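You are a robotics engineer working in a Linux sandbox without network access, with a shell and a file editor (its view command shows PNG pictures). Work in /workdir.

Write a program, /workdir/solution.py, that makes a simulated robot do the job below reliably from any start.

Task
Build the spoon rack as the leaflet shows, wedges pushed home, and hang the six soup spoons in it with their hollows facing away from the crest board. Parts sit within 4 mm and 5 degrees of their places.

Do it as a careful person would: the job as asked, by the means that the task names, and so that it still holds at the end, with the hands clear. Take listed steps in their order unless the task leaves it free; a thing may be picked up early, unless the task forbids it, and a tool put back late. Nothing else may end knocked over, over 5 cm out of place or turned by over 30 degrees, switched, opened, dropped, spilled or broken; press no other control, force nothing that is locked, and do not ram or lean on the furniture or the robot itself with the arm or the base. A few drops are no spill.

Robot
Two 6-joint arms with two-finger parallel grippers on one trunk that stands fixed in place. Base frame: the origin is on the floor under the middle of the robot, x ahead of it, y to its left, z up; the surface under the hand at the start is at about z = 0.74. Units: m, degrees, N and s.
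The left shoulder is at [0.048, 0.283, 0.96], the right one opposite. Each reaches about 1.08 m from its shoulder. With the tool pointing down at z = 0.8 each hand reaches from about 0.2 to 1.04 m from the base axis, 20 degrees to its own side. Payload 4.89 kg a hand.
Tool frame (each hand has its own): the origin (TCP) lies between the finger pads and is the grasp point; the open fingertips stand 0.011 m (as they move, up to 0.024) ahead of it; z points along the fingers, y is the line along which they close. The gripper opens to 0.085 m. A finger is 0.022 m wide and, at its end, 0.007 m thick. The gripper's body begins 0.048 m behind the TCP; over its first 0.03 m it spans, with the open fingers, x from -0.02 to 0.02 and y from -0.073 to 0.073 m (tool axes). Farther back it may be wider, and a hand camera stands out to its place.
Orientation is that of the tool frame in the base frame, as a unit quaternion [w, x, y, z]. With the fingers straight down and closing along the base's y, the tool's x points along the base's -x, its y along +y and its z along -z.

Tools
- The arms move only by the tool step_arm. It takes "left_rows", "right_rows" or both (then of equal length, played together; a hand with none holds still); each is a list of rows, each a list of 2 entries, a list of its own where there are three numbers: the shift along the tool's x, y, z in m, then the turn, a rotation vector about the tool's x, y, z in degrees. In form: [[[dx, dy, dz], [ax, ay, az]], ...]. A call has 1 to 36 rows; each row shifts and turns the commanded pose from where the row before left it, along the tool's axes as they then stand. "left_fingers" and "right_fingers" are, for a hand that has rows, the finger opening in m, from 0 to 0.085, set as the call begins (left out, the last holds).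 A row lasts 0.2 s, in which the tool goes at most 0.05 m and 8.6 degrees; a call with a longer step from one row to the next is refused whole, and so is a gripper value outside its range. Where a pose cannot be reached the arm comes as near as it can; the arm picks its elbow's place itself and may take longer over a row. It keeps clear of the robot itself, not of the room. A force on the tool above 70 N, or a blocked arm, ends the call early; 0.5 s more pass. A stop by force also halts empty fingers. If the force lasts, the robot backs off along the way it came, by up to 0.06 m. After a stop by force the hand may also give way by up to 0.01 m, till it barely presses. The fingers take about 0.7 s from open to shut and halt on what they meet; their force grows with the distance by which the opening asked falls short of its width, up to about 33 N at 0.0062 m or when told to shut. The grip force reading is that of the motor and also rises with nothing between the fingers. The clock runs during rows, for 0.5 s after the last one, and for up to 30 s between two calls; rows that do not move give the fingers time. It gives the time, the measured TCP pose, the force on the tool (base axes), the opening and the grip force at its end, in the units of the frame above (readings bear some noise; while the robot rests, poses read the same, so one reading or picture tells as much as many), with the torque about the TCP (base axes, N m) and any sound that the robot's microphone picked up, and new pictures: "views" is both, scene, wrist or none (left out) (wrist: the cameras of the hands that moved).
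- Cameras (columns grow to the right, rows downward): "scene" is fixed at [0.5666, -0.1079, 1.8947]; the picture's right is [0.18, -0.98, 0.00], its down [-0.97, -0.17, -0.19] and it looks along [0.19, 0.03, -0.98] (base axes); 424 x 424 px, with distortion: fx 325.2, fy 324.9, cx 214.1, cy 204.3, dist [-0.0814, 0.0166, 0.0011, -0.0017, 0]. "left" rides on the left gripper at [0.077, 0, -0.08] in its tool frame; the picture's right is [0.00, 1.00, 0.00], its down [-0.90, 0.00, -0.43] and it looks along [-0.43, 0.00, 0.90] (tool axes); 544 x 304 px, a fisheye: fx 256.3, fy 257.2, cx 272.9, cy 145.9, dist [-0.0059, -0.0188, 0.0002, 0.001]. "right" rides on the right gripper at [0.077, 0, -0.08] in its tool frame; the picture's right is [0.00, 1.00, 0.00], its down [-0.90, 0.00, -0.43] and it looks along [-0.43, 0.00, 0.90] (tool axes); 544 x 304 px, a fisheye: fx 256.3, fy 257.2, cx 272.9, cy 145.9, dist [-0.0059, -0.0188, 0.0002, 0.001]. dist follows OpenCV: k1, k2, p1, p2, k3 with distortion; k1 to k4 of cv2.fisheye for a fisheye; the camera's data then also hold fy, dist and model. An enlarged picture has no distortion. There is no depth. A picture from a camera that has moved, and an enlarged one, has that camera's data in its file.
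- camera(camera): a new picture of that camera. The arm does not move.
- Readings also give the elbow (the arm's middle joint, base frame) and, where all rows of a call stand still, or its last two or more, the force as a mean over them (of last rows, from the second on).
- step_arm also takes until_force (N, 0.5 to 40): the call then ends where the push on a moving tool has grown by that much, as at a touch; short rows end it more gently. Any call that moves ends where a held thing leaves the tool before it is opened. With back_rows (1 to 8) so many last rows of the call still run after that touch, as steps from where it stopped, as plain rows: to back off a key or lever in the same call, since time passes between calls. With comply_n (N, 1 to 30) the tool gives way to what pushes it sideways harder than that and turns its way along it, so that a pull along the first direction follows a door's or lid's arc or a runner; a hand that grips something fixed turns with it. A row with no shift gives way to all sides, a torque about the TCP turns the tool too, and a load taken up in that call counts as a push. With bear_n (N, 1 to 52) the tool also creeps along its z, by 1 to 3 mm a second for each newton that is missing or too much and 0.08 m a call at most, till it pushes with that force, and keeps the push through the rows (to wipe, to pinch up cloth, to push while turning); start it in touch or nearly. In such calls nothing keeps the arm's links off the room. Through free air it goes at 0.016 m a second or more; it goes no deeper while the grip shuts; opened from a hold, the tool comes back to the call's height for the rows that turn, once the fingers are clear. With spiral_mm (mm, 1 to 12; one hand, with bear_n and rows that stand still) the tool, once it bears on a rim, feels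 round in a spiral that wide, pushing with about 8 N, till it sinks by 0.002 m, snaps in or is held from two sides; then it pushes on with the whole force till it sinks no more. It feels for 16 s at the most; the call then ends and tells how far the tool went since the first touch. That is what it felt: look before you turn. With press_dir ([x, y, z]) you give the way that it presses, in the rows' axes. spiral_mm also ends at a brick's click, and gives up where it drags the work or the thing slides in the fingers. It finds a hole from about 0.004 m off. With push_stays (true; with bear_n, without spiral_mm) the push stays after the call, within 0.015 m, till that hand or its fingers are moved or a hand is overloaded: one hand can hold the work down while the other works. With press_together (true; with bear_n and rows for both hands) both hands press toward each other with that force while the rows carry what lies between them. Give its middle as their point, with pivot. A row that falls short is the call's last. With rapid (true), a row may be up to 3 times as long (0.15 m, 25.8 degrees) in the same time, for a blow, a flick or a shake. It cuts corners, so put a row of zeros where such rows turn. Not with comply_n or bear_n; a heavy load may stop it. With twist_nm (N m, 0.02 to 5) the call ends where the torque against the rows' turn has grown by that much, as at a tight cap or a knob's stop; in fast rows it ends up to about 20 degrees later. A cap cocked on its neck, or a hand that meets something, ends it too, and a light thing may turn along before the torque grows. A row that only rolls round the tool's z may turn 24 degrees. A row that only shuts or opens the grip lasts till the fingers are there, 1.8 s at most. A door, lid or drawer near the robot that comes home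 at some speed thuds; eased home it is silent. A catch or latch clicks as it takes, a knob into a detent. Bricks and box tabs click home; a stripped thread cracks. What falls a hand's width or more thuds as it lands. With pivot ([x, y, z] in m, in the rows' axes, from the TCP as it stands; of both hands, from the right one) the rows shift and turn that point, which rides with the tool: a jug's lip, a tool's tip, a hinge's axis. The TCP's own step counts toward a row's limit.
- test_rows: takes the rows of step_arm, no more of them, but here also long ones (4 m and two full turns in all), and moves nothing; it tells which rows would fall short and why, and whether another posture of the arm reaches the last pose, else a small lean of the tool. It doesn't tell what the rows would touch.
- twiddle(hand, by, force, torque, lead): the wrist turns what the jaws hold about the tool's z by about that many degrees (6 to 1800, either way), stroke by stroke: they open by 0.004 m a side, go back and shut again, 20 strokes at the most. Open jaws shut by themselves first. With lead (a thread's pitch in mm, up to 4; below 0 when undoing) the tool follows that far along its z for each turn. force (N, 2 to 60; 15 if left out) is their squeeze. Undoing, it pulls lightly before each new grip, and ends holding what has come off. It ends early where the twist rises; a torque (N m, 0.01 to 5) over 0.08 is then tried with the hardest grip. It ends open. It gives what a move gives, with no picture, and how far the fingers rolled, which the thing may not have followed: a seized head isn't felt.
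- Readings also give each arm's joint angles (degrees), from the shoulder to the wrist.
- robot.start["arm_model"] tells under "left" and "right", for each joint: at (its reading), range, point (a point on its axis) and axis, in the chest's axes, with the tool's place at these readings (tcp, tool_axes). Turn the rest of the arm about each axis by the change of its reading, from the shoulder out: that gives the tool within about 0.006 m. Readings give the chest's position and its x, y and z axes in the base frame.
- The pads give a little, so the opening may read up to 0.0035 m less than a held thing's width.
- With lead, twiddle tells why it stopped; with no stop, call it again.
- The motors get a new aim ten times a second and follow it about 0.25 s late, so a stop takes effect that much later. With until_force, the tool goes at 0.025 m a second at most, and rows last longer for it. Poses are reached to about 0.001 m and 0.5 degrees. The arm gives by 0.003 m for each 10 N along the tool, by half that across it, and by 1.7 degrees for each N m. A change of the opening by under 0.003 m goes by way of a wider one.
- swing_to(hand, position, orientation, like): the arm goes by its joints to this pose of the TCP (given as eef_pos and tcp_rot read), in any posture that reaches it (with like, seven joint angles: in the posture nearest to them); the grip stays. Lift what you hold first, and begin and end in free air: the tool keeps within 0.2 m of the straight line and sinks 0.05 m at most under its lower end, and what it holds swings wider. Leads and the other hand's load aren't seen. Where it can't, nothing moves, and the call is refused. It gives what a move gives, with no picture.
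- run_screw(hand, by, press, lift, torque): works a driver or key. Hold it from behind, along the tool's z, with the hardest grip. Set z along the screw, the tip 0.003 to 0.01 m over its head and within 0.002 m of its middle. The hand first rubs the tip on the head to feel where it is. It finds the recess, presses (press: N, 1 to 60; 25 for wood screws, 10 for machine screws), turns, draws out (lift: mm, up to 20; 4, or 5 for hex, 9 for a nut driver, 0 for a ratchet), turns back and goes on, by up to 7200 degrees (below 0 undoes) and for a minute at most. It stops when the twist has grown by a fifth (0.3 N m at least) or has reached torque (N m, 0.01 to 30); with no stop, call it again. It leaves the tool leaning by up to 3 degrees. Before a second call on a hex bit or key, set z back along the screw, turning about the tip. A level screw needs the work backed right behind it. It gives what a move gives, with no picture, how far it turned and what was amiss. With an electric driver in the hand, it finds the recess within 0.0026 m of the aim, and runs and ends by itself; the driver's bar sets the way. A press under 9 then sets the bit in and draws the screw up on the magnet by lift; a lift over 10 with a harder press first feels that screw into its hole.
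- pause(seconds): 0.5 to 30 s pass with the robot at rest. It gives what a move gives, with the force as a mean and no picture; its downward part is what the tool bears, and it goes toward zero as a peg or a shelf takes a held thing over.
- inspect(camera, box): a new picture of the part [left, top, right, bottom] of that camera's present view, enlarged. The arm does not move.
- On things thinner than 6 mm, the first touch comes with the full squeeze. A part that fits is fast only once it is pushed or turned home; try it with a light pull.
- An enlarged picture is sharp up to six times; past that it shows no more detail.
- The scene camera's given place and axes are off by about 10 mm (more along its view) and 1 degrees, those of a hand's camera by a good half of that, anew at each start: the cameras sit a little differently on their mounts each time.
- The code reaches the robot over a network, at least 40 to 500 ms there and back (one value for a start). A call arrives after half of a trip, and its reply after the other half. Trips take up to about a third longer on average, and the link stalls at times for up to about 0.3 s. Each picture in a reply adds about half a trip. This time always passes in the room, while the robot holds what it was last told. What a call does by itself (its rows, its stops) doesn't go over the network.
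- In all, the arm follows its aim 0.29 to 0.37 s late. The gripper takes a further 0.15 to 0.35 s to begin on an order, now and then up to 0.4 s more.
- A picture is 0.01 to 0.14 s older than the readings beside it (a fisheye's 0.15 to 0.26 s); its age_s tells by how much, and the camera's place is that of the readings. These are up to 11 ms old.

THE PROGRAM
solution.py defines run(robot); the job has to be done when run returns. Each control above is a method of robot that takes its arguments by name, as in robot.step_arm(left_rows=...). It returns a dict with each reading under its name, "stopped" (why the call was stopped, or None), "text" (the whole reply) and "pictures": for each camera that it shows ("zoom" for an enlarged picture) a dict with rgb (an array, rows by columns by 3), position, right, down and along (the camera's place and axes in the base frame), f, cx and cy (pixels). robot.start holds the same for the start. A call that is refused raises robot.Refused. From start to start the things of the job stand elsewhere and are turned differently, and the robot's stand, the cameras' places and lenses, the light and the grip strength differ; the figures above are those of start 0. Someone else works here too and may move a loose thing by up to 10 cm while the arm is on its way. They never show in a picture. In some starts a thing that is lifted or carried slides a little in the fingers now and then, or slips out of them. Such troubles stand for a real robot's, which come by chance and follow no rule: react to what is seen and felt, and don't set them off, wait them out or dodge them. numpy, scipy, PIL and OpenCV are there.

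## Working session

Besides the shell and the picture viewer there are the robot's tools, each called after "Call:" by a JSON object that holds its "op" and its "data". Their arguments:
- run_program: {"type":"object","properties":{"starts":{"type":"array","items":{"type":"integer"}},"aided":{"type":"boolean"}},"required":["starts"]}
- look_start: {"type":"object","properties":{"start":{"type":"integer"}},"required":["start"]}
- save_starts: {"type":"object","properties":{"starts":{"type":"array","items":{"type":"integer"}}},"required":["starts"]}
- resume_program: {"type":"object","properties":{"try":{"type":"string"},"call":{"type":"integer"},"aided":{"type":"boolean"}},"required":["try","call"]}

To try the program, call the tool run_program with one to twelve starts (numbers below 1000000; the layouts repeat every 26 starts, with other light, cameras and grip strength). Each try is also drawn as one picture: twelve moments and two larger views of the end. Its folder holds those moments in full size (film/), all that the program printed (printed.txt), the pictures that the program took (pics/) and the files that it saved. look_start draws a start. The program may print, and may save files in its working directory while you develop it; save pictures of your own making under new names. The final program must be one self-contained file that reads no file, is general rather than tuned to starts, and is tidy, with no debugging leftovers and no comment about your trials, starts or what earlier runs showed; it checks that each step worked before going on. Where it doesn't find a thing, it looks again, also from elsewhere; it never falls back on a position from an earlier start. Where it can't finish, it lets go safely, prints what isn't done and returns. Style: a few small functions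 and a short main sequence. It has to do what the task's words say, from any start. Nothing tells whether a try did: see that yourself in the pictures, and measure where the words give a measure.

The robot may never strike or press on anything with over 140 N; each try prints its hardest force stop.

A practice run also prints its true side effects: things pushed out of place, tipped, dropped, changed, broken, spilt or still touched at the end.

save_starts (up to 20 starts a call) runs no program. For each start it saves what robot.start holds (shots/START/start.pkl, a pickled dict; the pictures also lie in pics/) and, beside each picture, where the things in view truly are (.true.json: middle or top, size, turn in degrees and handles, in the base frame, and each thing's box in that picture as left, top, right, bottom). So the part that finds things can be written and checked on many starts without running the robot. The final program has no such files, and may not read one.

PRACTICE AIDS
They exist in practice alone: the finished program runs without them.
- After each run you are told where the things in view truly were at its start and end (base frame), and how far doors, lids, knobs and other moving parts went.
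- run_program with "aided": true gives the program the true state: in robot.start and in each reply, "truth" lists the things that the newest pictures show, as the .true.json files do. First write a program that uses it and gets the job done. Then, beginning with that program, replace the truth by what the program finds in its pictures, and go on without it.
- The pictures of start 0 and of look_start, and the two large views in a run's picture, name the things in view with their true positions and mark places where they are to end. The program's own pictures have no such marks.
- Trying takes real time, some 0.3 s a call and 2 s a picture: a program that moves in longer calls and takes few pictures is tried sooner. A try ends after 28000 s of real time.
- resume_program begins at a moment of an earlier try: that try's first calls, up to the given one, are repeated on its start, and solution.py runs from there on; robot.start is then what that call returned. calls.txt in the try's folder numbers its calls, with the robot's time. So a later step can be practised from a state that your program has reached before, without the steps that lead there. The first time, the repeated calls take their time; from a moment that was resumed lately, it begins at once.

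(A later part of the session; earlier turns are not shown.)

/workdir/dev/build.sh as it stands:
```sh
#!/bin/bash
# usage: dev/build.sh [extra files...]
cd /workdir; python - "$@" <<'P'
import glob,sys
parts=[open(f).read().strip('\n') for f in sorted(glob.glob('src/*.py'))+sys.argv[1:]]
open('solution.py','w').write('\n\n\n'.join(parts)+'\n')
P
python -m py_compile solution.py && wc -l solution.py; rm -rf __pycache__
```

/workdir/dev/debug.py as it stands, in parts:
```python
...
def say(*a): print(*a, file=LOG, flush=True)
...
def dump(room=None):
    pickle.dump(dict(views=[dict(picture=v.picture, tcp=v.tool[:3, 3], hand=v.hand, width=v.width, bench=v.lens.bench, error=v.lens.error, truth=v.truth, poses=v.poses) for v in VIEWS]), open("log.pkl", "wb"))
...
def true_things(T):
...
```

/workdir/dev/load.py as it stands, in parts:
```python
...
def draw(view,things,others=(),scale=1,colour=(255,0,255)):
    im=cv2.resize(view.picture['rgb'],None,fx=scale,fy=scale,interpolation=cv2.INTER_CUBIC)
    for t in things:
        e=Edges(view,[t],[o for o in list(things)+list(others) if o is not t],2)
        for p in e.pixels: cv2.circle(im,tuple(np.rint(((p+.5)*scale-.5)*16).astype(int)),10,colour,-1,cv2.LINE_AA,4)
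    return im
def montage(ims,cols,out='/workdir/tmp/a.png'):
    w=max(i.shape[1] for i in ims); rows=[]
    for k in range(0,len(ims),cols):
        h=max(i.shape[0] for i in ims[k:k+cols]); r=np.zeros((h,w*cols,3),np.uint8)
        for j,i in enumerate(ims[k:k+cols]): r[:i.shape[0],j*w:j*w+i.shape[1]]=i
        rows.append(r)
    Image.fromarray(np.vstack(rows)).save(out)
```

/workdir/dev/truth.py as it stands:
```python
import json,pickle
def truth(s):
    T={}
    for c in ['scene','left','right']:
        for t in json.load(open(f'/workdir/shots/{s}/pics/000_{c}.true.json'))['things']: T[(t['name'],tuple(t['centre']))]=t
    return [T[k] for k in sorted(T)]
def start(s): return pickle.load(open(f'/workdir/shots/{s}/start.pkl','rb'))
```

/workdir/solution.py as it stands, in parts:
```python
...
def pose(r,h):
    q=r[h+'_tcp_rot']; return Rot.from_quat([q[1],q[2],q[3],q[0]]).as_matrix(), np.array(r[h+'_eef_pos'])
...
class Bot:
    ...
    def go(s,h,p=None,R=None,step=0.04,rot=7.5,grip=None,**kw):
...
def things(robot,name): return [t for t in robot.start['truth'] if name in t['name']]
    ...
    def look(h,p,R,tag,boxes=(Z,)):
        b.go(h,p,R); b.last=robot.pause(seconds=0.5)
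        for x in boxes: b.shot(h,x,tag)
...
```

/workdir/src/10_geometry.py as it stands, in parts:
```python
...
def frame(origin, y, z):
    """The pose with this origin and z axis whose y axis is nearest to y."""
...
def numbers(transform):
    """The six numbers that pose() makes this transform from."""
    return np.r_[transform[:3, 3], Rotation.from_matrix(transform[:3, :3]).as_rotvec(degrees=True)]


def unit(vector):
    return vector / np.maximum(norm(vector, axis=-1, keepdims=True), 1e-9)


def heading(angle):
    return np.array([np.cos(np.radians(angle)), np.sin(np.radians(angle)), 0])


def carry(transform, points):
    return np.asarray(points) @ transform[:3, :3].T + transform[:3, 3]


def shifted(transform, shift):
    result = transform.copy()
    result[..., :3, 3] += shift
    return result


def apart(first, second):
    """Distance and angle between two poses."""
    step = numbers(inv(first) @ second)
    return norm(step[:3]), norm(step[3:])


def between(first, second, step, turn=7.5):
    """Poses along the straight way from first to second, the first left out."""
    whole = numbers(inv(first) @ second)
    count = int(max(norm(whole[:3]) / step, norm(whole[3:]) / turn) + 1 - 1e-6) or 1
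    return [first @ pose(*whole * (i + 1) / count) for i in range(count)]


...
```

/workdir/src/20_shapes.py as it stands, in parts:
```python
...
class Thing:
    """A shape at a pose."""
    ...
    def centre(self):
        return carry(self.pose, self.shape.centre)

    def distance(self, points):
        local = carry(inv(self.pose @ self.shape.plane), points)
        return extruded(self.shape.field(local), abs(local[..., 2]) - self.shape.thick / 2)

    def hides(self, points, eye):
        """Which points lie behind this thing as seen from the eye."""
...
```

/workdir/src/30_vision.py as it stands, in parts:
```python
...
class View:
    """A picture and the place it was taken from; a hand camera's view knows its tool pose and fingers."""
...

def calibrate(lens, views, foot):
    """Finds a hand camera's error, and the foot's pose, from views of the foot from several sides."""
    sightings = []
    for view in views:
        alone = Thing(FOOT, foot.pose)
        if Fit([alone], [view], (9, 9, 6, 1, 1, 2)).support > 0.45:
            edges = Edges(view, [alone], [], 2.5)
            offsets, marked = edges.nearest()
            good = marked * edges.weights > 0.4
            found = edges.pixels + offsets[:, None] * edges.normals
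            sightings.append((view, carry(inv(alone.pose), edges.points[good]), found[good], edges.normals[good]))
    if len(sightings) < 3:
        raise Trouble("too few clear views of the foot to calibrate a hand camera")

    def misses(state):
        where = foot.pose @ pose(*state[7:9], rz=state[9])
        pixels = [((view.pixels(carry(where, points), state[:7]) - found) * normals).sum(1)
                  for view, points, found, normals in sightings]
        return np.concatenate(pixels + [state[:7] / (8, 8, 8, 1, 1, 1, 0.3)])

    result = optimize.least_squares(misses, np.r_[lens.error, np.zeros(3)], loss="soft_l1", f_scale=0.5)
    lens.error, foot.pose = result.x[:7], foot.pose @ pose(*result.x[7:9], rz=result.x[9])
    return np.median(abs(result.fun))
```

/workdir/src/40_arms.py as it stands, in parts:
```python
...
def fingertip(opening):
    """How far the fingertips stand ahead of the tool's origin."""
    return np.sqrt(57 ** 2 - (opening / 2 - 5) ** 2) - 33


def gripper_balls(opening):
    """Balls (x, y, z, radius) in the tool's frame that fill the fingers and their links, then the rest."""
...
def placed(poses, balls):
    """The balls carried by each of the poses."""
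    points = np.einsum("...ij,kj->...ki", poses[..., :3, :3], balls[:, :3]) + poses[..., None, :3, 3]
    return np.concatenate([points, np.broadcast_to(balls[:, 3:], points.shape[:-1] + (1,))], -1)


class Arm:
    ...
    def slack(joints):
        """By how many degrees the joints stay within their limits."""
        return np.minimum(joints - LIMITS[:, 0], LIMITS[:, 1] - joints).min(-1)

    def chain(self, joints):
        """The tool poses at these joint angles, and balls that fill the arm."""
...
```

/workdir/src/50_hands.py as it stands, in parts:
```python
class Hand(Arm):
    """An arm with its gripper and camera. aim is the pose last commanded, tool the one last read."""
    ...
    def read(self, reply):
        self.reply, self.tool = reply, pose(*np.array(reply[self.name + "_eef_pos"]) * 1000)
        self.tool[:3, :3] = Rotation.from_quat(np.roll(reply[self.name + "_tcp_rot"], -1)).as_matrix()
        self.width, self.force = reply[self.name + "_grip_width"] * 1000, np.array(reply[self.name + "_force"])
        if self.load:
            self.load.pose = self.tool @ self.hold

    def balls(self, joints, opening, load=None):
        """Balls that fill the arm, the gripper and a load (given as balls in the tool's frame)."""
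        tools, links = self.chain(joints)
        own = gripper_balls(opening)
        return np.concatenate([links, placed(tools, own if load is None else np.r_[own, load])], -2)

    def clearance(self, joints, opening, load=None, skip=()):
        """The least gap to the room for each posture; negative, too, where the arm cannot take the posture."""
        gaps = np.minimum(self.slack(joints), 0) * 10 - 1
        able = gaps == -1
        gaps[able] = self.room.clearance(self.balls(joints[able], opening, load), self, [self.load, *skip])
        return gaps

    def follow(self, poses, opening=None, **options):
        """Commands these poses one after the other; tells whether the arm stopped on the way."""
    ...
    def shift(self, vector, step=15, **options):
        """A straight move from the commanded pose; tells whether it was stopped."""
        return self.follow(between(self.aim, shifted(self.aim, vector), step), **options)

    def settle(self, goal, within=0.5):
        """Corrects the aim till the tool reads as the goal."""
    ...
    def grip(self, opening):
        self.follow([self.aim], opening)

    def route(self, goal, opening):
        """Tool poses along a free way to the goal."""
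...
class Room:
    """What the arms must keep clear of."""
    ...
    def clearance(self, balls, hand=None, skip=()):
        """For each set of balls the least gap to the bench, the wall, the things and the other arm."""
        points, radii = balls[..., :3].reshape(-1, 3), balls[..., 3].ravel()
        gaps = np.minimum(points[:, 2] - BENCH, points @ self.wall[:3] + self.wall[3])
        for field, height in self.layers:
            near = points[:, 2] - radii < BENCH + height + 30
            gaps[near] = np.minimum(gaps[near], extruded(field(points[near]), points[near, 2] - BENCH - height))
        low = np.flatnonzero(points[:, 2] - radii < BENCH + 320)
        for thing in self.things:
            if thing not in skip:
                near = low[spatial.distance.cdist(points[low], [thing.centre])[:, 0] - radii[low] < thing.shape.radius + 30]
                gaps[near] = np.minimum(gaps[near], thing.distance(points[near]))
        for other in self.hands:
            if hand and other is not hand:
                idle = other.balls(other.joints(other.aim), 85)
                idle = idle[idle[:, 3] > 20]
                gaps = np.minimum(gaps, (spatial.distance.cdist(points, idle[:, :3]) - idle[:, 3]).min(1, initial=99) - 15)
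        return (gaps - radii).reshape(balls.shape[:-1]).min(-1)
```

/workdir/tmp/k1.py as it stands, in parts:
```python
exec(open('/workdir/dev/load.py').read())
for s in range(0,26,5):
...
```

```bash
cd /workdir && cat > src/60_plans.py <<'E'
# ---------------------------------------------------------------- choosing how to hold and where to look from

class Grips:
    """Ways to hold a part: tool poses in its frame, with the width between the fingers and a cost for each.

    The fingers close along the part's axis "across" and come from above, leaning by each of the tilts. A spot is a
    point with its cost; with lying, the point lies under the part, and the fingertips' lowest corner stays above it.
    """

    def __init__(self, width, spare, across, spots, tilts, lying=True, cost=0):
        self.width, self.opening, poses, costs = width, width + spare, [], []
        along = np.cross(across, Z)
        for (point, extra), lean, sign in itertools.product(spots, np.radians(tilts), (1, -1)):
            z = along * np.sin(lean) - Z * np.cos(lean)
            tip = along * 13 * np.sin(lean) * abs(np.sin(lean)) + Z * (1.5 + 11 * abs(np.sin(lean))) if lying else 13 * z
            poses.append(frame(point + tip - z * fingertip(width), sign * across, z))
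            costs.append(cost + extra + lean ** 2)
        self.poses, self.costs = np.array(poses), np.array(costs)


def spoon_grips(radius, neck):
    return [Grips(10, 18, Y, [((neck, 0, -6), 0)], range(0, 31, 10)),
            Grips(2 * radius, 16, Y, [((0, 0, -6), 0)], range(20, 61, 10))]


TILTS = range(-50, 51, 10)
GRIPS = {SIDE: [Grips(10, 24, X, [((0, 14.5, 132), 0), ((0, -2, 124), 0.1), ((0, -34, 76), 0.6)], TILTS, lying=False)],
         SHELF: [Grips(44, 14, Y, [((x, 0, -6), (x / 60) ** 2) for x in (-70, -45, -22, 0, 22, 45, 70)], TILTS)],
         CREST: [Grips(8, 24, Y, [((x, 0, 70), (x / 60) ** 2) for x in range(-60, 61, 20)], TILTS, lying=False)],
         WEDGE: [Grips(13, 16, Y, [((-18, 0, -6), 0)], range(0, 51, 10))],
         LONG_SPOON: spoon_grips(23, 50), SHORT_SPOON: spoon_grips(20.5, 42)}


class Seat:
    """A place in the rack: the part's pose there, the direction it comes from, and how deep it goes in."""

    def __init__(self, name, shape, where, out, depth):
        self.name, self.shape, self.pose, self.out, self.depth, self.thing = name, shape, where, out, depth, None


def hanging(x, y, z):
    return frame((x, y - 1.5, z), X, -Y)


SEATS = ([Seat("a side", SIDE, pose(x), Z, 20) for x in (SPAN, -SPAN)]
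         + [Seat("the lower shelf", SHELF, pose(0, LOW_Y, 94), Z, 35),
            Seat("the upper shelf", SHELF, pose(0, HIGH_Y, 144), Z, 35)]
         + [Seat("a wedge", WEDGE, pose(end * SPAN, y, z, rz=90 + 90 * end), end * X, 29)
            for y, z in ((LOW_Y, 106), (HIGH_Y, 156)) for end in (1, -1)]
         + [Seat("the crest board", CREST, pose(0, CREST_Y, 150), Z, 40)]
         + [Seat("a long spoon", LONG_SPOON, hanging(x, HIGH_Y, 178), Z, 119) for x in (0, 55, -55)]
         + [Seat("a short spoon", SHORT_SPOON, hanging(x, LOW_Y, 124), Z, 79) for x in (0, 55, -55)])


def vantage(hand, target, distance, taken=(), wanted=45):
    """A free tool pose whose camera faces the target and differs by about wanted degrees from those taken."""
    ways = [Z] + [heading(a) * np.cos(up) + Z * np.sin(up) for up in np.radians((72, 56, 40)) for a in range(0, 360, 30)]
    cameras = np.array([frame(target + way * distance, heading(roll + 7), -way)
                        for way in ways for roll in range(0, 360, 30)])
    tools = cameras @ inv(MOUNT)
    joints = hand.joints(tools)
    costs = norm((joints - hand.joints(hand.aim)) * (2, 1, 0.5, 0.7, 1, 0.5), axis=1) / 8 + 25 * (1 + cameras[:, 2, 2])
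    for view in taken:
        sideways = np.degrees(np.arccos(np.clip(cameras[:, :3, 2] @ unit(target - view.eye), -1, 1)))
        turned = np.degrees(Rotation.from_matrix(view.tool[:3, :3].T @ tools[:, :3, :3]).magnitude())
        costs += np.maximum(wanted - np.minimum(sideways, 45) - np.maximum(turned - 45, 0) * (wanted > 45), 0)
    load = placed(hand.hold, hand.load.shape.balls) if hand.load else None
    costs[hand.clearance(joints, hand.width, load) < 18] = np.inf
    for thing in hand.room.things:
        if thing is not hand.load and thing.distance(target) > 15:
            for first in range(0, len(tools), 12):
                costs[first:first + 12] += 60 * thing.hides(target[None], cameras[first, :3, 3])[0]
    return tools[np.argmin(costs)] if np.isfinite(costs.min()) else None
E
cat > dev/exp.py <<'E'
def setup(robot, s):
    room = Room()
    hands = room.hands = [Hand(robot, room, n) for n in ("left", "right")]
    room.things = true_things(robot.start["truth"])
    return room, hands

def park(hand):
    goal = hand.chain(np.array([0, -12, 105, 95, 90, 0.]))[0]
    if apart(goal, hand.aim)[0] > 5: hand.go(goal)

def use(hand):
    for o in hand.room.hands:
        if o is not hand: park(o)

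def choose(room, thing, seat, rack, only=None, lift=0):
    best = []
    for hand in room.hands:
        for gi, grips in enumerate(GRIPS[thing.shape]):
            for turn in thing.shape.turns:
                at = thing.pose @ grips.poses
                goal = shifted(rack.pose @ seat.pose @ turn, rack.pose[:3, :3] @ seat.out * lift) @ grips.poses
                out = rack.pose[:3, :3] @ seat.out
                up = 30 if thing.shape in (SIDE, CREST) else 25
                a = np.stack([at, at @ pose(z=-40), shifted(at, Z * up)], 1)
                b = np.stack([goal, shifted(goal, out * (seat.depth + 12 - lift)), goal @ pose(z=-30)], 1)
                ja, jb = hand.joints(a), hand.joints(b)
                ca = hand.clearance(ja, grips.opening, skip=[thing]).min(1)
                cb = hand.clearance(jb, grips.width + 6, skip=[thing]).min(1)
                sl = np.minimum(hand.slack(ja).min(1), hand.slack(jb).min(1))
                cost = grips.costs + np.maximum(15 - sl, 0) / 10 + np.maximum(4 - np.minimum(ca + 1, cb), 0) + 100 * (np.minimum(ca, cb) < 0)
                for i in range(len(cost)):
                    if only is None or only(hand, gi, grips.poses[i]): best.append((cost[i], hand, grips, i, turn, ca[i], cb[i], sl[i]))
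    best.sort(key=lambda b: b[0])
    for b in best[:3]: say("   option", "%.2f" % b[0], b[1].name, b[2].width, numbers(b[2].poses[b[3]])[:3], b[2].poses[b[3]][:3, 2], b[2].poses[b[3]][:3, 0], np.array(b[5:]))
    return best[0]

def fit(things, views, spread, room, tag, pivot=None):
    f = Fit(things, views, spread, room.things, pivot)
    say("  fit", tag, [v.index for v in views], "support %.2f seen %.0f" % (f.support, f.seen), f.state)
    return f

def locate(hand, thing, n=2):
    views = []
    for _ in range(n):
        hand.go(vantage(hand, thing.centre, 150 + thing.shape.radius, views)); views.append(hand.look())
    fit([thing], views, (4, 4, 3, 8 if thing.shape.rounded else 2, 4 if thing.shape.rounded else 2, 3), hand.room, "locate " + thing.shape.name)
    return views

def pick(hand, thing, grips, i):
    views = locate(hand, thing)
    G = grips.poses[i]
    hand.go(thing.pose @ G @ pose(z=-40), grips.opening)
    views.append(hand.look())
    fit([thing], views, (1.5, 1.5, 1.5, 1.5, 1.5, 1.5), hand.room, "pregrasp")
    goal = thing.pose @ G
    hand.follow(between(hand.aim, goal @ pose(z=-18), 12)); hand.settle(goal @ pose(z=-18), 0.8)
    hand.follow(between(hand.aim, hand.aim @ pose(z=18), 6), until_force=8)
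    hand.settle(goal, 0.7)
    hand.grip(0)
    hand.load, hand.hold = thing, inv(G) @ inv(numbers_keep(inv(goal) @ hand.tool))
    hand.shift(Z * 32, 8)
    view = hand.look()
    fit([thing], [view], (1.5, 0.4, 1.5, 1, 2, 1), hand.room, "in hand", hand.tool)
    hand.hold = inv(hand.tool) @ thing.pose
    return view

def numbers_keep(step):
    n = numbers(step); return pose(n[0], 0, n[2], 0, n[4], 0)

def built(room): return [t for t in room.things if t.seated]

def present(hand, seat, rack, turn):
    room, thing = hand.room, hand.load
    def goal(gap): return shifted(rack.pose @ seat.pose @ turn, rack.pose[:3, :3] @ seat.out * (seat.depth + gap)) @ inv(hand.hold)
    hand.go(goal(12))
    view = hand.look()
    fit([thing], [view], (1.5, 0.4, 1.5, 1, 2, 1), room, "in hand", hand.tool)
    hand.hold = inv(hand.tool) @ thing.pose
    fit(built(room), [view], (1, 1, 0.3, 0.05, 0.05, 0.4), room, "rack")
    hand.follow(between(hand.aim, goal(3), 5)); hand.settle(goal(3))
    hand.look()
    return rack.pose[:3, :3] @ seat.out

def rel(thing, seat, rack, turn): return numbers(inv(rack.pose @ seat.pose @ turn) @ thing.pose)

def release(hand, opening):
    hand.grip(opening); hand.load = None
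    hand.follow(between(hand.aim, hand.aim @ pose(z=-35), 10))

def report(hand, thing, rack):
    for t in true_things(hand.reply.get("truth") or []):
        if t.shape is thing.shape and norm(t.centre - thing.centre) < 40:
            say("  TRUE", t.shape.name, "centre in rack", carry(inv(rack.pose), t.centre), "yaw", yaw(t.pose) - yaw(rack.pose), "tilt", t.tilt, "| believed", carry(inv(rack.pose), thing.centre))
        if t.shape is FOOT: say("  TRUE foot", t.centre, yaw(t.pose), "| believed", rack.centre, yaw(rack.pose))

def save_state(room):
    say("STATE =", repr(dict(things=[(t.shape.name, numbers(t.pose).round(3).tolist(), t.seated) for t in room.things],
        errors=[h.lens.error.round(3).tolist() for h in room.hands], bench=[h.lens.bench.round(3).tolist() for h in room.hands])))
E
cat > dev/e1.py <<'E'
def run(robot):
    room, (L, R) = setup(robot, 4)
    room.wall = np.array([0, 1, 0, 660.])
    try:
        rack = [t for t in room.things if t.shape is FOOT][0]; rack.seated = True
        sides = sorted([t for t in room.things if t.shape is SIDE], key=lambda t: t.centre[1])
        room.things.append(Thing(STAND, sides[1].pose @ pose(rz=90)))
        for hand in (R, L):
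            use(hand); views = []
            for _ in range(5):
                hand.go(vantage(hand, rack.centre, 250, views, 90)); views.append(hand.look()); say("  view", numbers(hand.tool))
            say("calibrate", calibrate(hand.lens, views, rack), hand.lens.error, numbers(rack.pose))
        shelves = [t for t in room.things if t.shape is SHELF]
        for seat, thing in zip(SEATS[:4], sides + shelves):
            say("==", seat.name)
            _, hand, grips, i, turn, *_ = choose(room, thing, seat, rack)
            use(hand); pick(hand, thing, grips, i)
            out = present(hand, seat, rack, turn)
            hand.shift(-out * (seat.depth + 3 + 4), 4, until_force=10)
            say("  in", rel(thing, seat, rack, turn))
            release(hand, grips.opening); thing.seated = True
            view = hand.look()
            fit([thing], [view], (1.5, 1.5, 1.5, 1, 1, 1), room, "after"); say("  after", rel(thing, seat, rack, turn)); report(hand, thing, rack)
        save_state(room)
    finally:
        dump()
E
dev/build.sh dev/debug.py dev/exp.py dev/e1.py && cat > tmp/t2.py <<'E'
import os; os.chdir('/workdir/tmp')
exec(open('/workdir/solution.py').read())
import sys; sys.path.insert(0,'/workdir/dev')
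from truth import *
import time
class Rb: pass
rb=Rb(); rb.start=start(4); rb.start['truth']=truth(4)
room,(L,R)=setup(rb,4)
rack=[t for t in room.things if t.shape is FOOT][0]
t=time.time(); v=vantage(R,rack.centre,250); print(numbers(v),time.time()-t); t=time.time(); p=R.route(v,85); print(len(p),time.time()-t)
sides = sorted([t for t in room.things if t.shape is SIDE], key=lambda t: t.centre[1]); shelves = [t for t in room.things if t.shape is SHELF]
for h in (L,R): h.aim=h.chain(np.array([0, -12, 105, 95, 90, 0.]))[0]; print(numbers(h.aim))
for seat, thing in zip(SEATS[:4], sides + shelves):
    t=time.time(); b=choose(room,thing,seat,rack); thing.pose=rack.pose@seat.pose; print(time.time()-t)
print(open('log.txt').read())
E
python tmp/t2.py
```

```text
939 solution.pyTraceback (most recent call last):
  File "/workdir/tmp/t2.py", line 10, in <module>
    t=time.time(); v=vantage(R,rack.centre,250); print(numbers(v),time.time()-t); t=time.time(); p=R.route(v,85); print(len(p),time.time()-t)
                                                       ~~~~~~~^^^
  File "<string>", line 42, in numbers
TypeError: 'NoneType' object is not subscriptable
```

```bash
cd /workdir && cat > tmp/t3.py <<'E'
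import os; os.chdir('/workdir/tmp')
exec(open('/workdir/solution.py').read())
import sys; sys.path.insert(0,'/workdir/dev')
from truth import *
class Rb: pass
rb=Rb(); rb.start=start(4); rb.start['truth']=truth(4)
room,(L,R)=setup(rb,4)
q=R.joints(R.aim)[None]; print(R.slack(q),R.clearance(q,85)); b=R.balls(q,85)[0]; print(room.clearance(b[:,None],R))
E
python tmp/t3.py; wc -l src/*
```

```text
[54.] [14.]
[14.  14.  14.  14.  16.  19.2 22.4 25.6 28.8 28.  28.  28.  28.  28.  28.  84.  84.  84.  84.  80.5 80.5 80.5 77.2 77.2 77.2 77.2 77.2 77.2 75.  75.  75.  75.  75.  70.  70.  62.  84.
 84.  84.  84.  80.5 80.5 80.5 77.2 77.2 77.2 77.2 77.2 77.2 75.  75.  75.  75.  75.  70.  70.  62.  62.  40.  38.  34.  64.  64.  59.  68. ]
   83 src/10_geometry.py
  131 src/20_shapes.py
  264 src/30_vision.py
   78 src/40_arms.py
  142 src/50_hands.py
   73 src/60_plans.py
  771 total
```

```bash
cd /workdir && sed -i 's/\.min(1, initial=99) - 15)/.min(1) - 15)/' src/50_hands.py && dev/build.sh dev/debug.py dev/exp.py dev/e1.py && python tmp/t2.py
```

```text
939 solution.py
[ 819.08  -72.63  889.84  -67.94 -148.1   -37.91] 0.24552464485168457
12 0.03832888603210449
[ 471.49  286.   1116.83    0.    178.     -0.  ]
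[ 471.49 -286.   1116.83   -0.    178.      0.  ]
0.10829448699951172
0.09757566452026367
0.6492981910705566
0.5859160423278809
   option 0.22 left 10 [  0.    -5.76 134.34] [-0.    0.34 -0.94] [ 0.   -0.94 -0.34] [ 23.03 108.1   18.9 ]
   option 0.27 left 10 [  0.     9.   141.53] [-0.    0.5  -0.87] [ 0.   -0.87 -0.5 ] [ 20.35 115.31  26.78]
   option 0.27 right 10 [  0.     9.   141.53] [-0.    0.5  -0.87] [ 0.   -0.87 -0.5 ] [ 20.35 115.31  17.83]
   option 0.00 left 10 [  0.   14.5 143. ] [ 0. -0. -1.] [ 0. -1.  0.] [ 73.72 119.08  17.53]
   option 0.03 left 10 [  0.    12.59 142.83] [-0.    0.17 -0.98] [ 0.   -0.98 -0.17] [ 72.49 117.37  35.42]
   option 0.10 left 10 [  0.  -2. 135.] [ 0. -0. -1.] [ 0. -1.  0.] [ 68.35 111.08  25.43]
   option 0.00 left 44 [ 0.    0.   16.91] [ 0.  0. -1.] [-1.  0.  0.] [10.83 33.86 22.97]
   option 0.00 left 44 [ 0.    0.   16.91] [ 0.  0. -1.] [ 1. -0.  0.] [10.83 33.86 22.97]
   option 0.00 left 44 [ 0.    0.   16.91] [ 0.  0. -1.] [-1.  0.  0.] [10.83 33.86 22.97]
   option 0.12 right 44 [-5.8   0.   19.38] [ 0.34  0.   -0.94] [-0.94  0.   -0.34] [ 3.12 23.74 24.31]
   option 0.12 right 44 [-5.8   0.   19.38] [ 0.34  0.   -0.94] [ 0.94 -0.    0.34] [ 3.12 37.43 24.31]
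   option 0.16 right 44 [-25.33   0.    18.49] [ 0.17  0.   -0.98] [-0.98  0.   -0.17] [ 3.38 39.72 18.58]
```

Call:
{"op": "run_program", "data": {"starts": [4], "aided": true}}

```text
start 4: the program crashed; ended at 177 s after 77 calls; force stops 0; side effects: none; picture: runs/009_start4/film.png
truly, at the start (base frame, m): rack foot middle [0.837, -0.022, 0.751], turned -92.0 degrees; rack side middle [0.798, 0.181, 0.852], turned -95.0 degrees; rack side middle [0.805, 0.261, 0.852], turned -95.0 degrees; rack shelf middle [0.625, -0.018, 0.76], turned -89.0 degrees; wedge middle [0.685, 0.162, 0.746], turned -169.0 degrees; wedge middle [0.66, 0.403, 0.746], turned -166.0 degrees; rack shelf middle [0.7, -0.016, 0.76], turned -89.0 degrees; wedge middle [0.661, 0.25, 0.746], turned 20.0 degrees; wedge middle [0.913, 0.452, 0.746], turned 40.0 degrees; crest board middle [0.81, 0.341, 0.791], turned -5.0 degrees; short cherry soup spoon middle [0.89, -0.296, 0.76], turned 0.0 degrees; short cherry soup spoon middle [0.936, -0.5, 0.756], turned -80.0 degrees; short cherry soup spoon middle [0.848, -0.471, 0.76], turned -67.0 degrees; long ash soup spoon middle [0.702, -0.253, 0.76], turned -8.0 degrees; long ash soup spoon middle [0.713, -0.337, 0.76], turned 0.0 degrees; long ash soup spoon middle [0.728, -0.473, 0.75], turned 120.0 degrees
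truly, at the end (base frame, m): rack foot middle [0.838, -0.022, 0.751], turned -92.0 degrees; rack side middle [0.849, -0.123, 0.858], turned -92.0 degrees; rack side middle [0.843, 0.078, 0.847], turned -92.0 degrees; rack shelf middle [0.625, -0.018, 0.76], turned -89.0 degrees; wedge middle [0.685, 0.162, 0.746], turned -169.0 degrees; wedge middle [0.66, 0.403, 0.746], turned -166.0 degrees; rack shelf middle [0.7, -0.016, 0.76], turned -89.0 degrees; wedge middle [0.661, 0.25, 0.746], turned 20.0 degrees; wedge middle [0.913, 0.452, 0.746], turned 40.0 degrees; crest board middle [0.81, 0.341, 0.791], turned -5.0 degrees; short cherry soup spoon middle [0.89, -0.296, 0.76], turned 0.0 degrees; short cherry soup spoon middle [0.936, -0.5, 0.756], turned -80.0 degrees; short cherry soup spoon middle [0.848, -0.471, 0.76], turned -67.0 degrees; long ash soup spoon middle [0.702, -0.253, 0.76], turned -8.0 degrees; long ash soup spoon middle [0.713, -0.337, 0.76], turned 0.0 degrees; long ash soup spoon middle [0.728, -0.473, 0.75], turned 120.0 degrees
Traceback (most recent call last):
  File "solution.py", line 930, in run
    use(hand); pick(hand, thing, grips, i)
               ~~~~^^^^^^^^^^^^^^^^^^^^^^^
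  File "solution.py", line 863, in pick
    views = locate(hand, thing)
  File "solution.py", line 858, in locate
    hand.go(vantage(hand, thing.centre, 150 + thing.shape.radius, views)); views.append(hand.look())
    ~~~~~~~^^^^^^^^^^^^^^^^^^^^^^^^^^^^^^^^^^^^^^^^^^^^^^^^^^^^^^^^^^^^^^
  File "solution.py", line 653, in go
    poses = self.route(goal, self.width if opening is None else opening)
  File "solution.py", line 649, in route
    raise Trouble(f"no free way for the {self.name} arm")
<run_path>.Trouble: no free way for the left arm
```

```bash
cd /workdir && cut -c1-230 runs/009_start4/log.txt; ls runs/009_start4 runs/009_start4/film
```

```text
  l t2 n8   at [ 470.9  286.7 1116.8] err [-0.59  0.7  -0.03] 0.26 F [-0.8 -0.5 -0.6] w85.5 g0  
  r t6 n12   at [819.9 -72.3 888.9] err [ 0.82  0.33 -0.94] 0.32 F [-0.8  0.1 -0.5] w85.4 g0  
  view [ 820.    -72.8   888.9   -68.12 -148.35  -37.93]
  r t12 n16   at [882.3 -86.2 877.7] err [0.18 0.11 0.25] 0.28 F [-0.2 -0.1 -0.1] w85.4 g0  
  view [ 882.2   -86.    877.9  -139.9   -41.74   -2.56]
  r t22 n36   at [832.4 -34.  900.3] err [-0.1  -0.43  0.95] 0.25 F [ 0.5 -0.2 -1. ] w85.4 g0  
  view [ 832.6   -34.1   900.3   131.68 -117.13   11.09]
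  r t27 n15   at [767.9  50.4 861.9] err [0.82 1.17 0.45] 0.25 F [-0.2 -0.2  0.1] w85.4 g0  
  view [768.1   50.3  862.   -15.19 157.64 -49.68]
  r t36 n27   at [752.9  55.  846.2] err [0.75 0.07 0.09] 0.16 F [-0.4 -0.7 -1.3] w85.4 g0  
  view [752.9   55.   845.9  122.53  52.44  42.02]
calibrate 0.22088670544920241 [-3.67 -0.53 -2.17  0.48  0.44 -0.09 -0.11] [837.56 -22.17 762.    -0.    -0.   -92.08]
  r t44 n22   at [ 471.5 -283.5 1115.9] err [ 0.01  2.5  -0.93] 0.13 F [ 0.2  0.3 -0.4] w85.4 g0  
  l t48 n15   at [825.8  22.1 893. ] err [-0.16 -0.04  0.35] 0.09 F [-0.1  0.9  0.1] w85.5 g0  
  view [ 825.7    22.4   893.1    48.71 -157.71   31.49]
  l t55 n23   at [823.6  -9.1 898.9] err [ 0.35 -1.13  0.4 ] 0.20 F [ 0.3 -0.2 -0.1] w85.5 g0  
  view [823.4   -9.   898.4  148.01  98.9   17.96]
  l t61 n16   at [ 750.3 -110.2  831.5] err [ 0.45  0.66 -0.76] 0.32 F [-0.3 -0.1 -0.2] w85.5 g0  
  view [ 750.3  -110.2   831.5  -124.44   16.97  -57.93]
  l t74 n50   at [861.9   6.1 896. ] err [-0.91 -0.29  1.09] 0.23 F [-0.2  0.4 -0.5] w85.5 g0  
  view [861.8    6.1  896.   144.56 -69.23   9.34]
  l t82 n25   at [745.3 -42.5 866. ] err [-0.28 -0.98 -0.44] 0.13 F [ 0.1  0.5 -0.3] w85.5 g0  
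  view [745.3  -42.5  865.8   36.41 149.61  28.38]
calibrate 0.11773890060365316 [ 2.46  3.18 -3.81  0.52 -0.56 -0.26 -0.43] [837.55 -22.16 762.    -0.    -0.   -92.05]
== a side
   option 0.22 left 10 [  0.    -5.76 134.34] [-0.    0.34 -0.94] [ 0.   -0.94 -0.34] [ 23.03 108.1   18.69]
   option 0.27 left 10 [  0.     9.   141.53] [-0.    0.5  -0.87] [ 0.   -0.87 -0.5 ] [ 20.35 115.31  26.61]
   option 0.37 left 10 [  0.    -7.5  133.53] [-0.    0.5  -0.87] [ 0.   -0.87 -0.5 ] [ 28.8  107.31  32.15]
  l t88 n11   at [ 756.4  121.7 1010. ] err [-1.6   1.41  0.51] 0.24 F [-0.9 -0.5  0.4] w85.5 g0  
  l t92 n9   at [ 804.4  246.3 1013.2] err [ 1.25 -0.88  0.95] 0.23 F [-0.9  0.9  0.8] w85.5 g0  
  fit locate side [10, 11] support 0.81 seen 604 [-0.53 -0.27  0.03  0.04  0.33 -0.02]
  l t98 n15 open 34.0  at [776.  182.7 939. ] err [-0.32 -0.23  0.06] 0.34 F [ 0.3  0.5 -0.4] w34.5 g0  
  fit pregrasp [10, 11, 12] support 0.82 seen 811 [-0.12  0.07  0.24  0.03 -0.1  -0.12]
  l t101 n2   at [784.6 184.1 918. ] err [ 0.7   1.44 -0.51] 0.28 F [-0.5  0.2 -1. ] w34.5 g0  
  l t102 n1   at [783.5 181.4 918.4] err [ 0.3   0.19 -0.6 ] 0.27 F [-0.3  0.6  0.3] w34.5 g0  
  l t103 n1   at [783.7 182.8 918.7] err [ 0.1   0.33 -0.42] 0.37 F [-0.1 -0.6  0. ] w34.5 g0  
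  l t104 n1   at [784.6 181.7 919.5] err [ 0.8  -0.62  0.58] 0.17 F [ 0.2 -0.1  0.6] w34.5 g0  
  l t105 n1   at [782.9 182.9 918.9] err [-0.2  -0.38  0.97] 0.18 F [-0.3  0.2  0.5] w34.5 g0  
  l t107 n3  {'until_force': 8} at [790.4 182.1 901.3] err [ 1.1  -0.66  0.27] 0.18 F [0.2 0.1 0.2] w34.5 g0  
  l t109 n1 open 0.0  at [790.4 182.4 901.4] err [ 1.1  -0.36  0.37] 0.25 F [ 0.1 -0.3  0.4] w10.2 g31  
  l t110 n4   at [789.6 181.6 932.9] err [ 0.3  -1.16 -0.13] 0.16 F [ 1.  -0.4 -1.8] w10.2 g31  
  fit in hand [13] support 0.80 seen 113 [-0.6   0.88  0.99  0.61  0.63  0.06]
  l t115 n12   at [ 826.5 -123.1  928.8] err [-0.81 -1.15 -0.55] 0.35 F [ 0.   0.  -0.5] w10.2 g30  
  fit in hand [14] support 0.78 seen 126 [ 1.    0.24  4.39 -0.41 -0.31 -0.36]
  fit rack [14] support 0.88 seen 239 [ 0.23 -0.24  0.28  0.01  0.    0.01]
  l t118 n1   at [ 825.4 -123.   925.4] err [-1.06 -0.6   0.31] 0.25 F [ 0.5 -0.3 -2.2] w10.2 g31  
  l t119 n1   at [ 826.5 -122.9  924.8] err [-1.03 -1.09  0.02] 0.47 F [ 1.4  0.1 -1.1] w10.2 g30  
  l t120 n1   at [ 826.5 -121.9  924.5] err [-0.99 -0.59 -0.57] 0.26 F [-0.1 -0.9 -1. ] w10.2 g31  
  l t122 n1   at [ 827.5 -123.   925.5] err [ 0.04 -1.19 -0.16] 0.22 F [-0.1  0.6 -2. ] w10.2 g31  
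  l t123 n1   at [ 826.2 -122.2  923.5] err [-0.22 -0.98 -1.75] 0.28 F [ 1.2 -0.4 -1.1] w10.2 g31  
  l t126 n7  {'until_force': 10} at [ 826.7 -122.   920.8] err [ 0.28 -0.78 -0.11] 0.12 F [ 1.  -0.5  0. ] w10.2 g30 stopped in row 5 (left hand): the force on the tool changed by as much as was asked; the commanded pose now li 
  in [-0.63 -0.17 18.69 -0.16  0.08  0.17]
  l t127 n1 open 34.0  at [ 826.4 -120.9  920.5] err [-0.02  0.32 -0.41] 0.12 F [-0.7  0.4  0.6] w34.7 g0  
  l t129 n4   at [ 813.4 -119.8  954. ] err [-0.89  1.07  0.26] 0.12 F [ 0.7 -0.5 -0.7] w34.7 g0  
  fit after [16] support 0.57 seen 207 [ 1.11  0.44 -1.18  1.1   0.26 -0.18]
  after [-1.01  1.56 17.18  0.94  0.34 -0.01]
  TRUE foot [837. -22. 751.] -92.0 | believed [837.3  -22.38 751.28] -92.0318543946295
  TRUE side centre in rack [100.13  15.28  95.72] yaw 0.03185439462950512 tilt 11 | believed [ 99.5    2.17 102.2 ]
== a side
   option 0.00 left 10 [  0.   14.5 143. ] [ 0. -0. -1.] [ 0. -1.  0.] [ 73.72 119.08  17.27]
   option 0.03 left 10 [  0.    12.59 142.83] [-0.    0.17 -0.98] [ 0.   -0.98 -0.17] [ 72.49 117.37  35.26]
   option 0.10 left 10 [  0.  -2. 135.] [ 0. -0. -1.] [ 0. -1.  0.] [ 68.35 111.08  25.23]
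  l t134 n12   at [ 790.7  219.6 1021.6] err [ 0.03 -0.16  1.73] 0.22 F [-0.3 -0.4 -0.1] w34.7 g0  
  l t139 n9   at [ 828.1  333.7 1008.6] err [-0.53 -0.74  1.24] 0.21 F [ 0.2 -0.5  1. ] w34.7 g0  
  fit locate side [17, 18] support 0.81 seen 469 [-0.31  0.28 -0.05  0.09  0.03 -0.06]
  l t144 n11 open 34.0  at [816.4 258.5 951.5] err [-1.19 -1.64  1.53] 0.36 F [ 0.1 -0.2 -0.8] w34.7 g0  
  fit pregrasp [17, 18, 19] support 0.82 seen 662 [-0.01 -0.01  0.04 -0.06 -0.02 -0.03]
  l t147 n2   at [815.4 259.2 928.6] err [-2.3  -0.97  0.61] 0.24 F [0.  0.5 0.2] w34.7 g0  
  l t148 n1   at [818.8 261.1 928.3] err [-1.19 -0.02  0.91] 0.43 F [0.2 0.1 0.3] w34.7 g0  
  l t149 n1   at [817.8 260.4 928. ] err [-1.1   0.22  0.91] 0.19 F [-0.8 -0.4  0.3] w34.7 g0  
  l t150 n1   at [818.  260.3 928.3] err [-0.79  0.35  1.22] 0.18 F [-0.3 -0.3  0.2] w34.7 g0  
  l t152 n3  {'until_force': 8} at [818.5 259.2 909.7] err [-0.3  -0.81  0.62] 0.28 F [ 0.  -0.2  0. ] w34.7 g0  
  l t153 n1   at [818.6 261.5 911.1] err [0.59 0.52 1.73] 0.48 F [-0.4  0.3 -0.1] w34.7 g0  
  l t154 n1   at [817.5 259.2 909.8] err [ 0.38 -0.45  1.54] 0.24 F [ 0.  -0.5  0.8] w34.7 g0  
  l t155 n1   at [817.9 260.3 909.7] err [ 0.58 -0.33  1.25] 0.22 F [-0.7 -0.8 -0.3] w34.7 g0  
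  l t156 n1   at [817.8 260.1 909.7] err [ 0.67 -0.4   0.95] 0.34 F [ 0.3 -0.7  0.1] w34.7 g0  
  l t158 n1 open 0.0  at [817.8 260.1 909.7] err [ 0.67 -0.4   0.95] 0.34 F [ 0.4  0.  -1. ] w10.0 g31  
  l t159 n4   at [817.8 260.3 940.9] err [ 0.67 -0.2   0.15] 0.34 F [-0.2  0.3 -2.1] w10.0 g31  
  fit in hand [20] support 0.79 seen 107 [-0.78  0.04  0.08  0.02  0.01 -0.26]
  l t164 n9   at [853.6  76.  941.8] err [-0.91 -0.73  4.13] 0.25 F [ 0.3 -0.7 -1.9] w10.0 g31  
  fit in hand [21] support 0.79 seen 106 [ 0.21 -0.03 -0.06 -0.11  0.09  0.02]
  fit rack [21] support 0.57 seen 540 [-0.2  -0.06  0.02  0.04  0.02 -0.2 ]
  l t166 n2   at [854.   75.8 931.2] err [-0.89 -1.06  2.54] 0.54 F [-1.3  0.7 -2.1] w10.0 g31  
  l t168 n1   at [854.6  77.  928.8] err [-1.21 -0.9   2.67] 0.31 F [-0.2 -0.1 -1.5] w10.0 g31  
  l t171 n7  {'until_force': 10} at [855.7  77.1 905. ] err [-0.13 -0.8   5.87] 0.49 F [1.7 0.5 6.6] w10.0 g31  
  in [ 0.25  0.68 -0.66 -0.04 -0.2   0.07]
  l t174 n1 open 34.0  at [855.8  77.2 904.9] err [-0.03 -0.7   5.77] 0.59 F [ 0.  -0.6  0.8] w34.4 g0  
  l t175 n4   at [854.5  79.1 934.4] err [-1.    1.01  0.27] 0.25 F [ 0.1 -0.6 -0.4] w34.4 g0  
  fit after [23] support 0.88 seen 178 [-0.38  0.   -0.2   0.01  0.24 -0.18]
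  after [-0.6   0.5  -0.93 -0.14  0.04 -0.11]
  TRUE foot [838. -22. 751.] -92.0 | believed [837.24 -22.18 751.31] -92.23538313021443
  TRUE side centre in rack [-100.36    1.93   84.66] yaw 0.23538313021443003 tilt 0 | believed [-100.53    2.72   84.07]
== the lower shelf
   option 0.00 left 44 [ 0.    0.   16.91] [ 0.  0. -1.] [-1.  0.  0.] [10.83 35.19 22.96]
   option 0.00 left 44 [ 0.    0.   16.91] [ 0.  0. -1.] [ 1. -0.  0.] [10.83 23.02 22.96]
   option 0.00 left 44 [ 0.    0.   16.91] [ 0.  0. -1.] [-1.  0.  0.] [10.83 23.02 22.96]
runs/009_start4:
calls.txt
film
film.png
log.pkl
log.txt
pics
printed.txt
solution.py

runs/009_start4/film:
00_0s.png
01_12s.png
02_28s.png
03_49s.png
04_61s.png
05_82s.png
06_93s.png
07_105s.png
08_118s.png
09_144s.png
10_161s.png
11_177s.png
```

View /workdir/runs/009_start4/film.png

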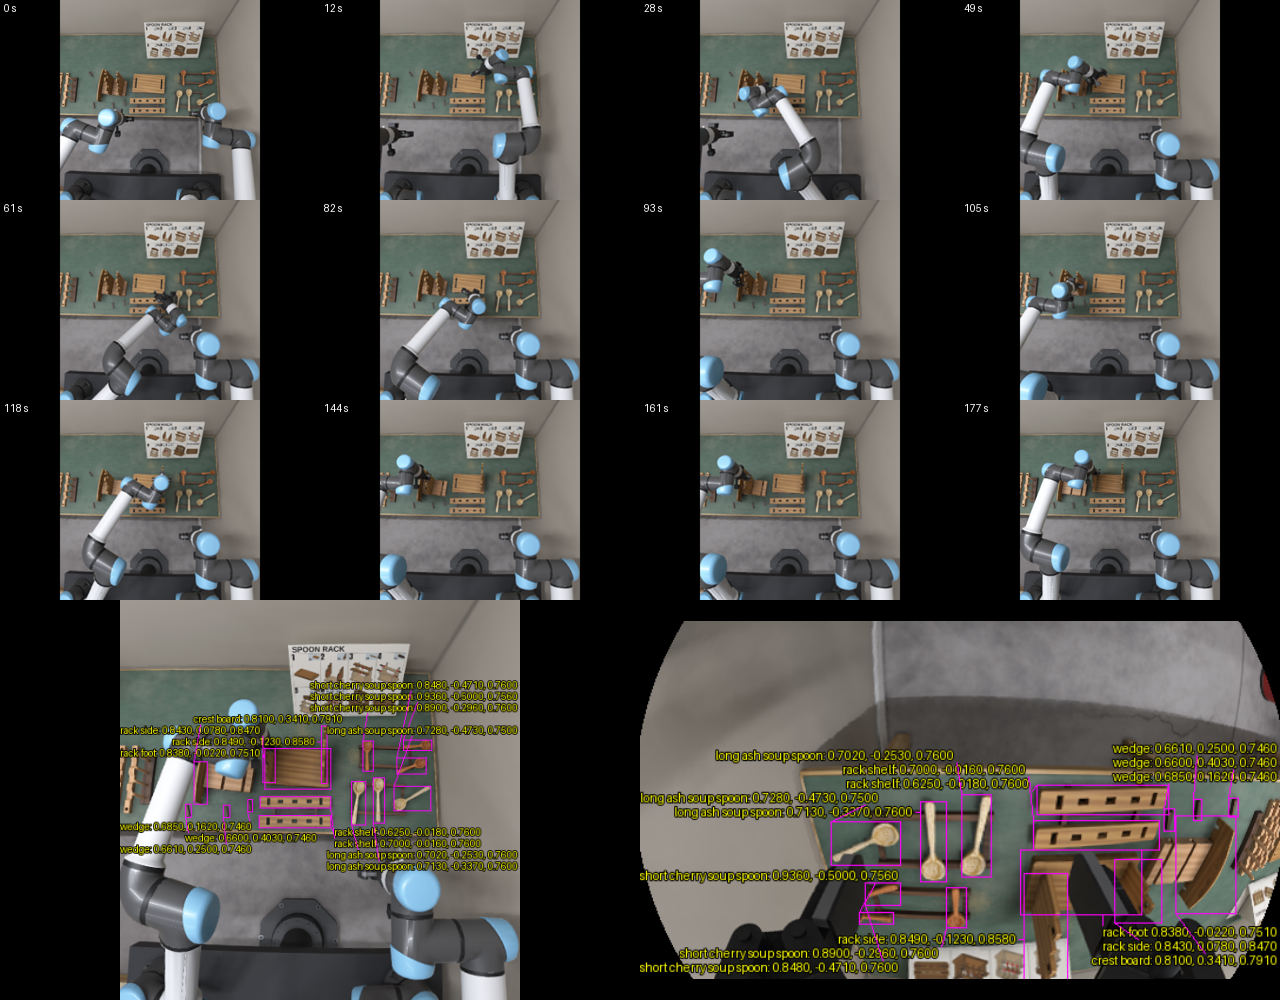

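```bash
cd /workdir && cat >> dev/load.py <<'E'
import pickle
NAMES={s.name:s for s in (FOOT,SIDE,SHELF,WEDGE,CREST,LONG_SPOON,SHORT_SPOON,STAND)}
class _L: pass
def logged(run):
    d=glob.glob(f'/workdir/runs/{run}*/log.pkl')[0]; out=[]
    for v in pickle.load(open(d,'rb'))['views']:
        l=_L(); l.bench=v['bench']; l.error=v['error']
        w=View(v['picture'],l,v['tcp'],gripper_balls(v['width'])[:-4]) if v['hand']!='scene' else View(v['picture'],l)
        w.things=[Thing(NAMES[n],p) for n,p in v['poses'] if n in NAMES]; w.truth=v['truth']; w.hand=v['hand']; out.append(w)
    return out
E
cat > tmp/v.py <<'E'
# v.py run cols scale idx...   (overlay of believed poses at the time of the picture)
exec(open('/workdir/dev/load.py').read())
V=logged(sys.argv[1]); ims=[]
for i in sys.argv[4:]:
    raw=i.endswith('r'); v=V[int(i.rstrip('r'))]
    im=draw(v,[] if raw else v.things,scale=float(sys.argv[3])); cv2.putText(im,i,(5,20),0,.7,(255,0,0),2); ims.append(im)
montage(ims,int(sys.argv[2]))
E
python tmp/v.py 009 2 1.6 13 14 15 15r 20 21
```

```text
(no output)
```

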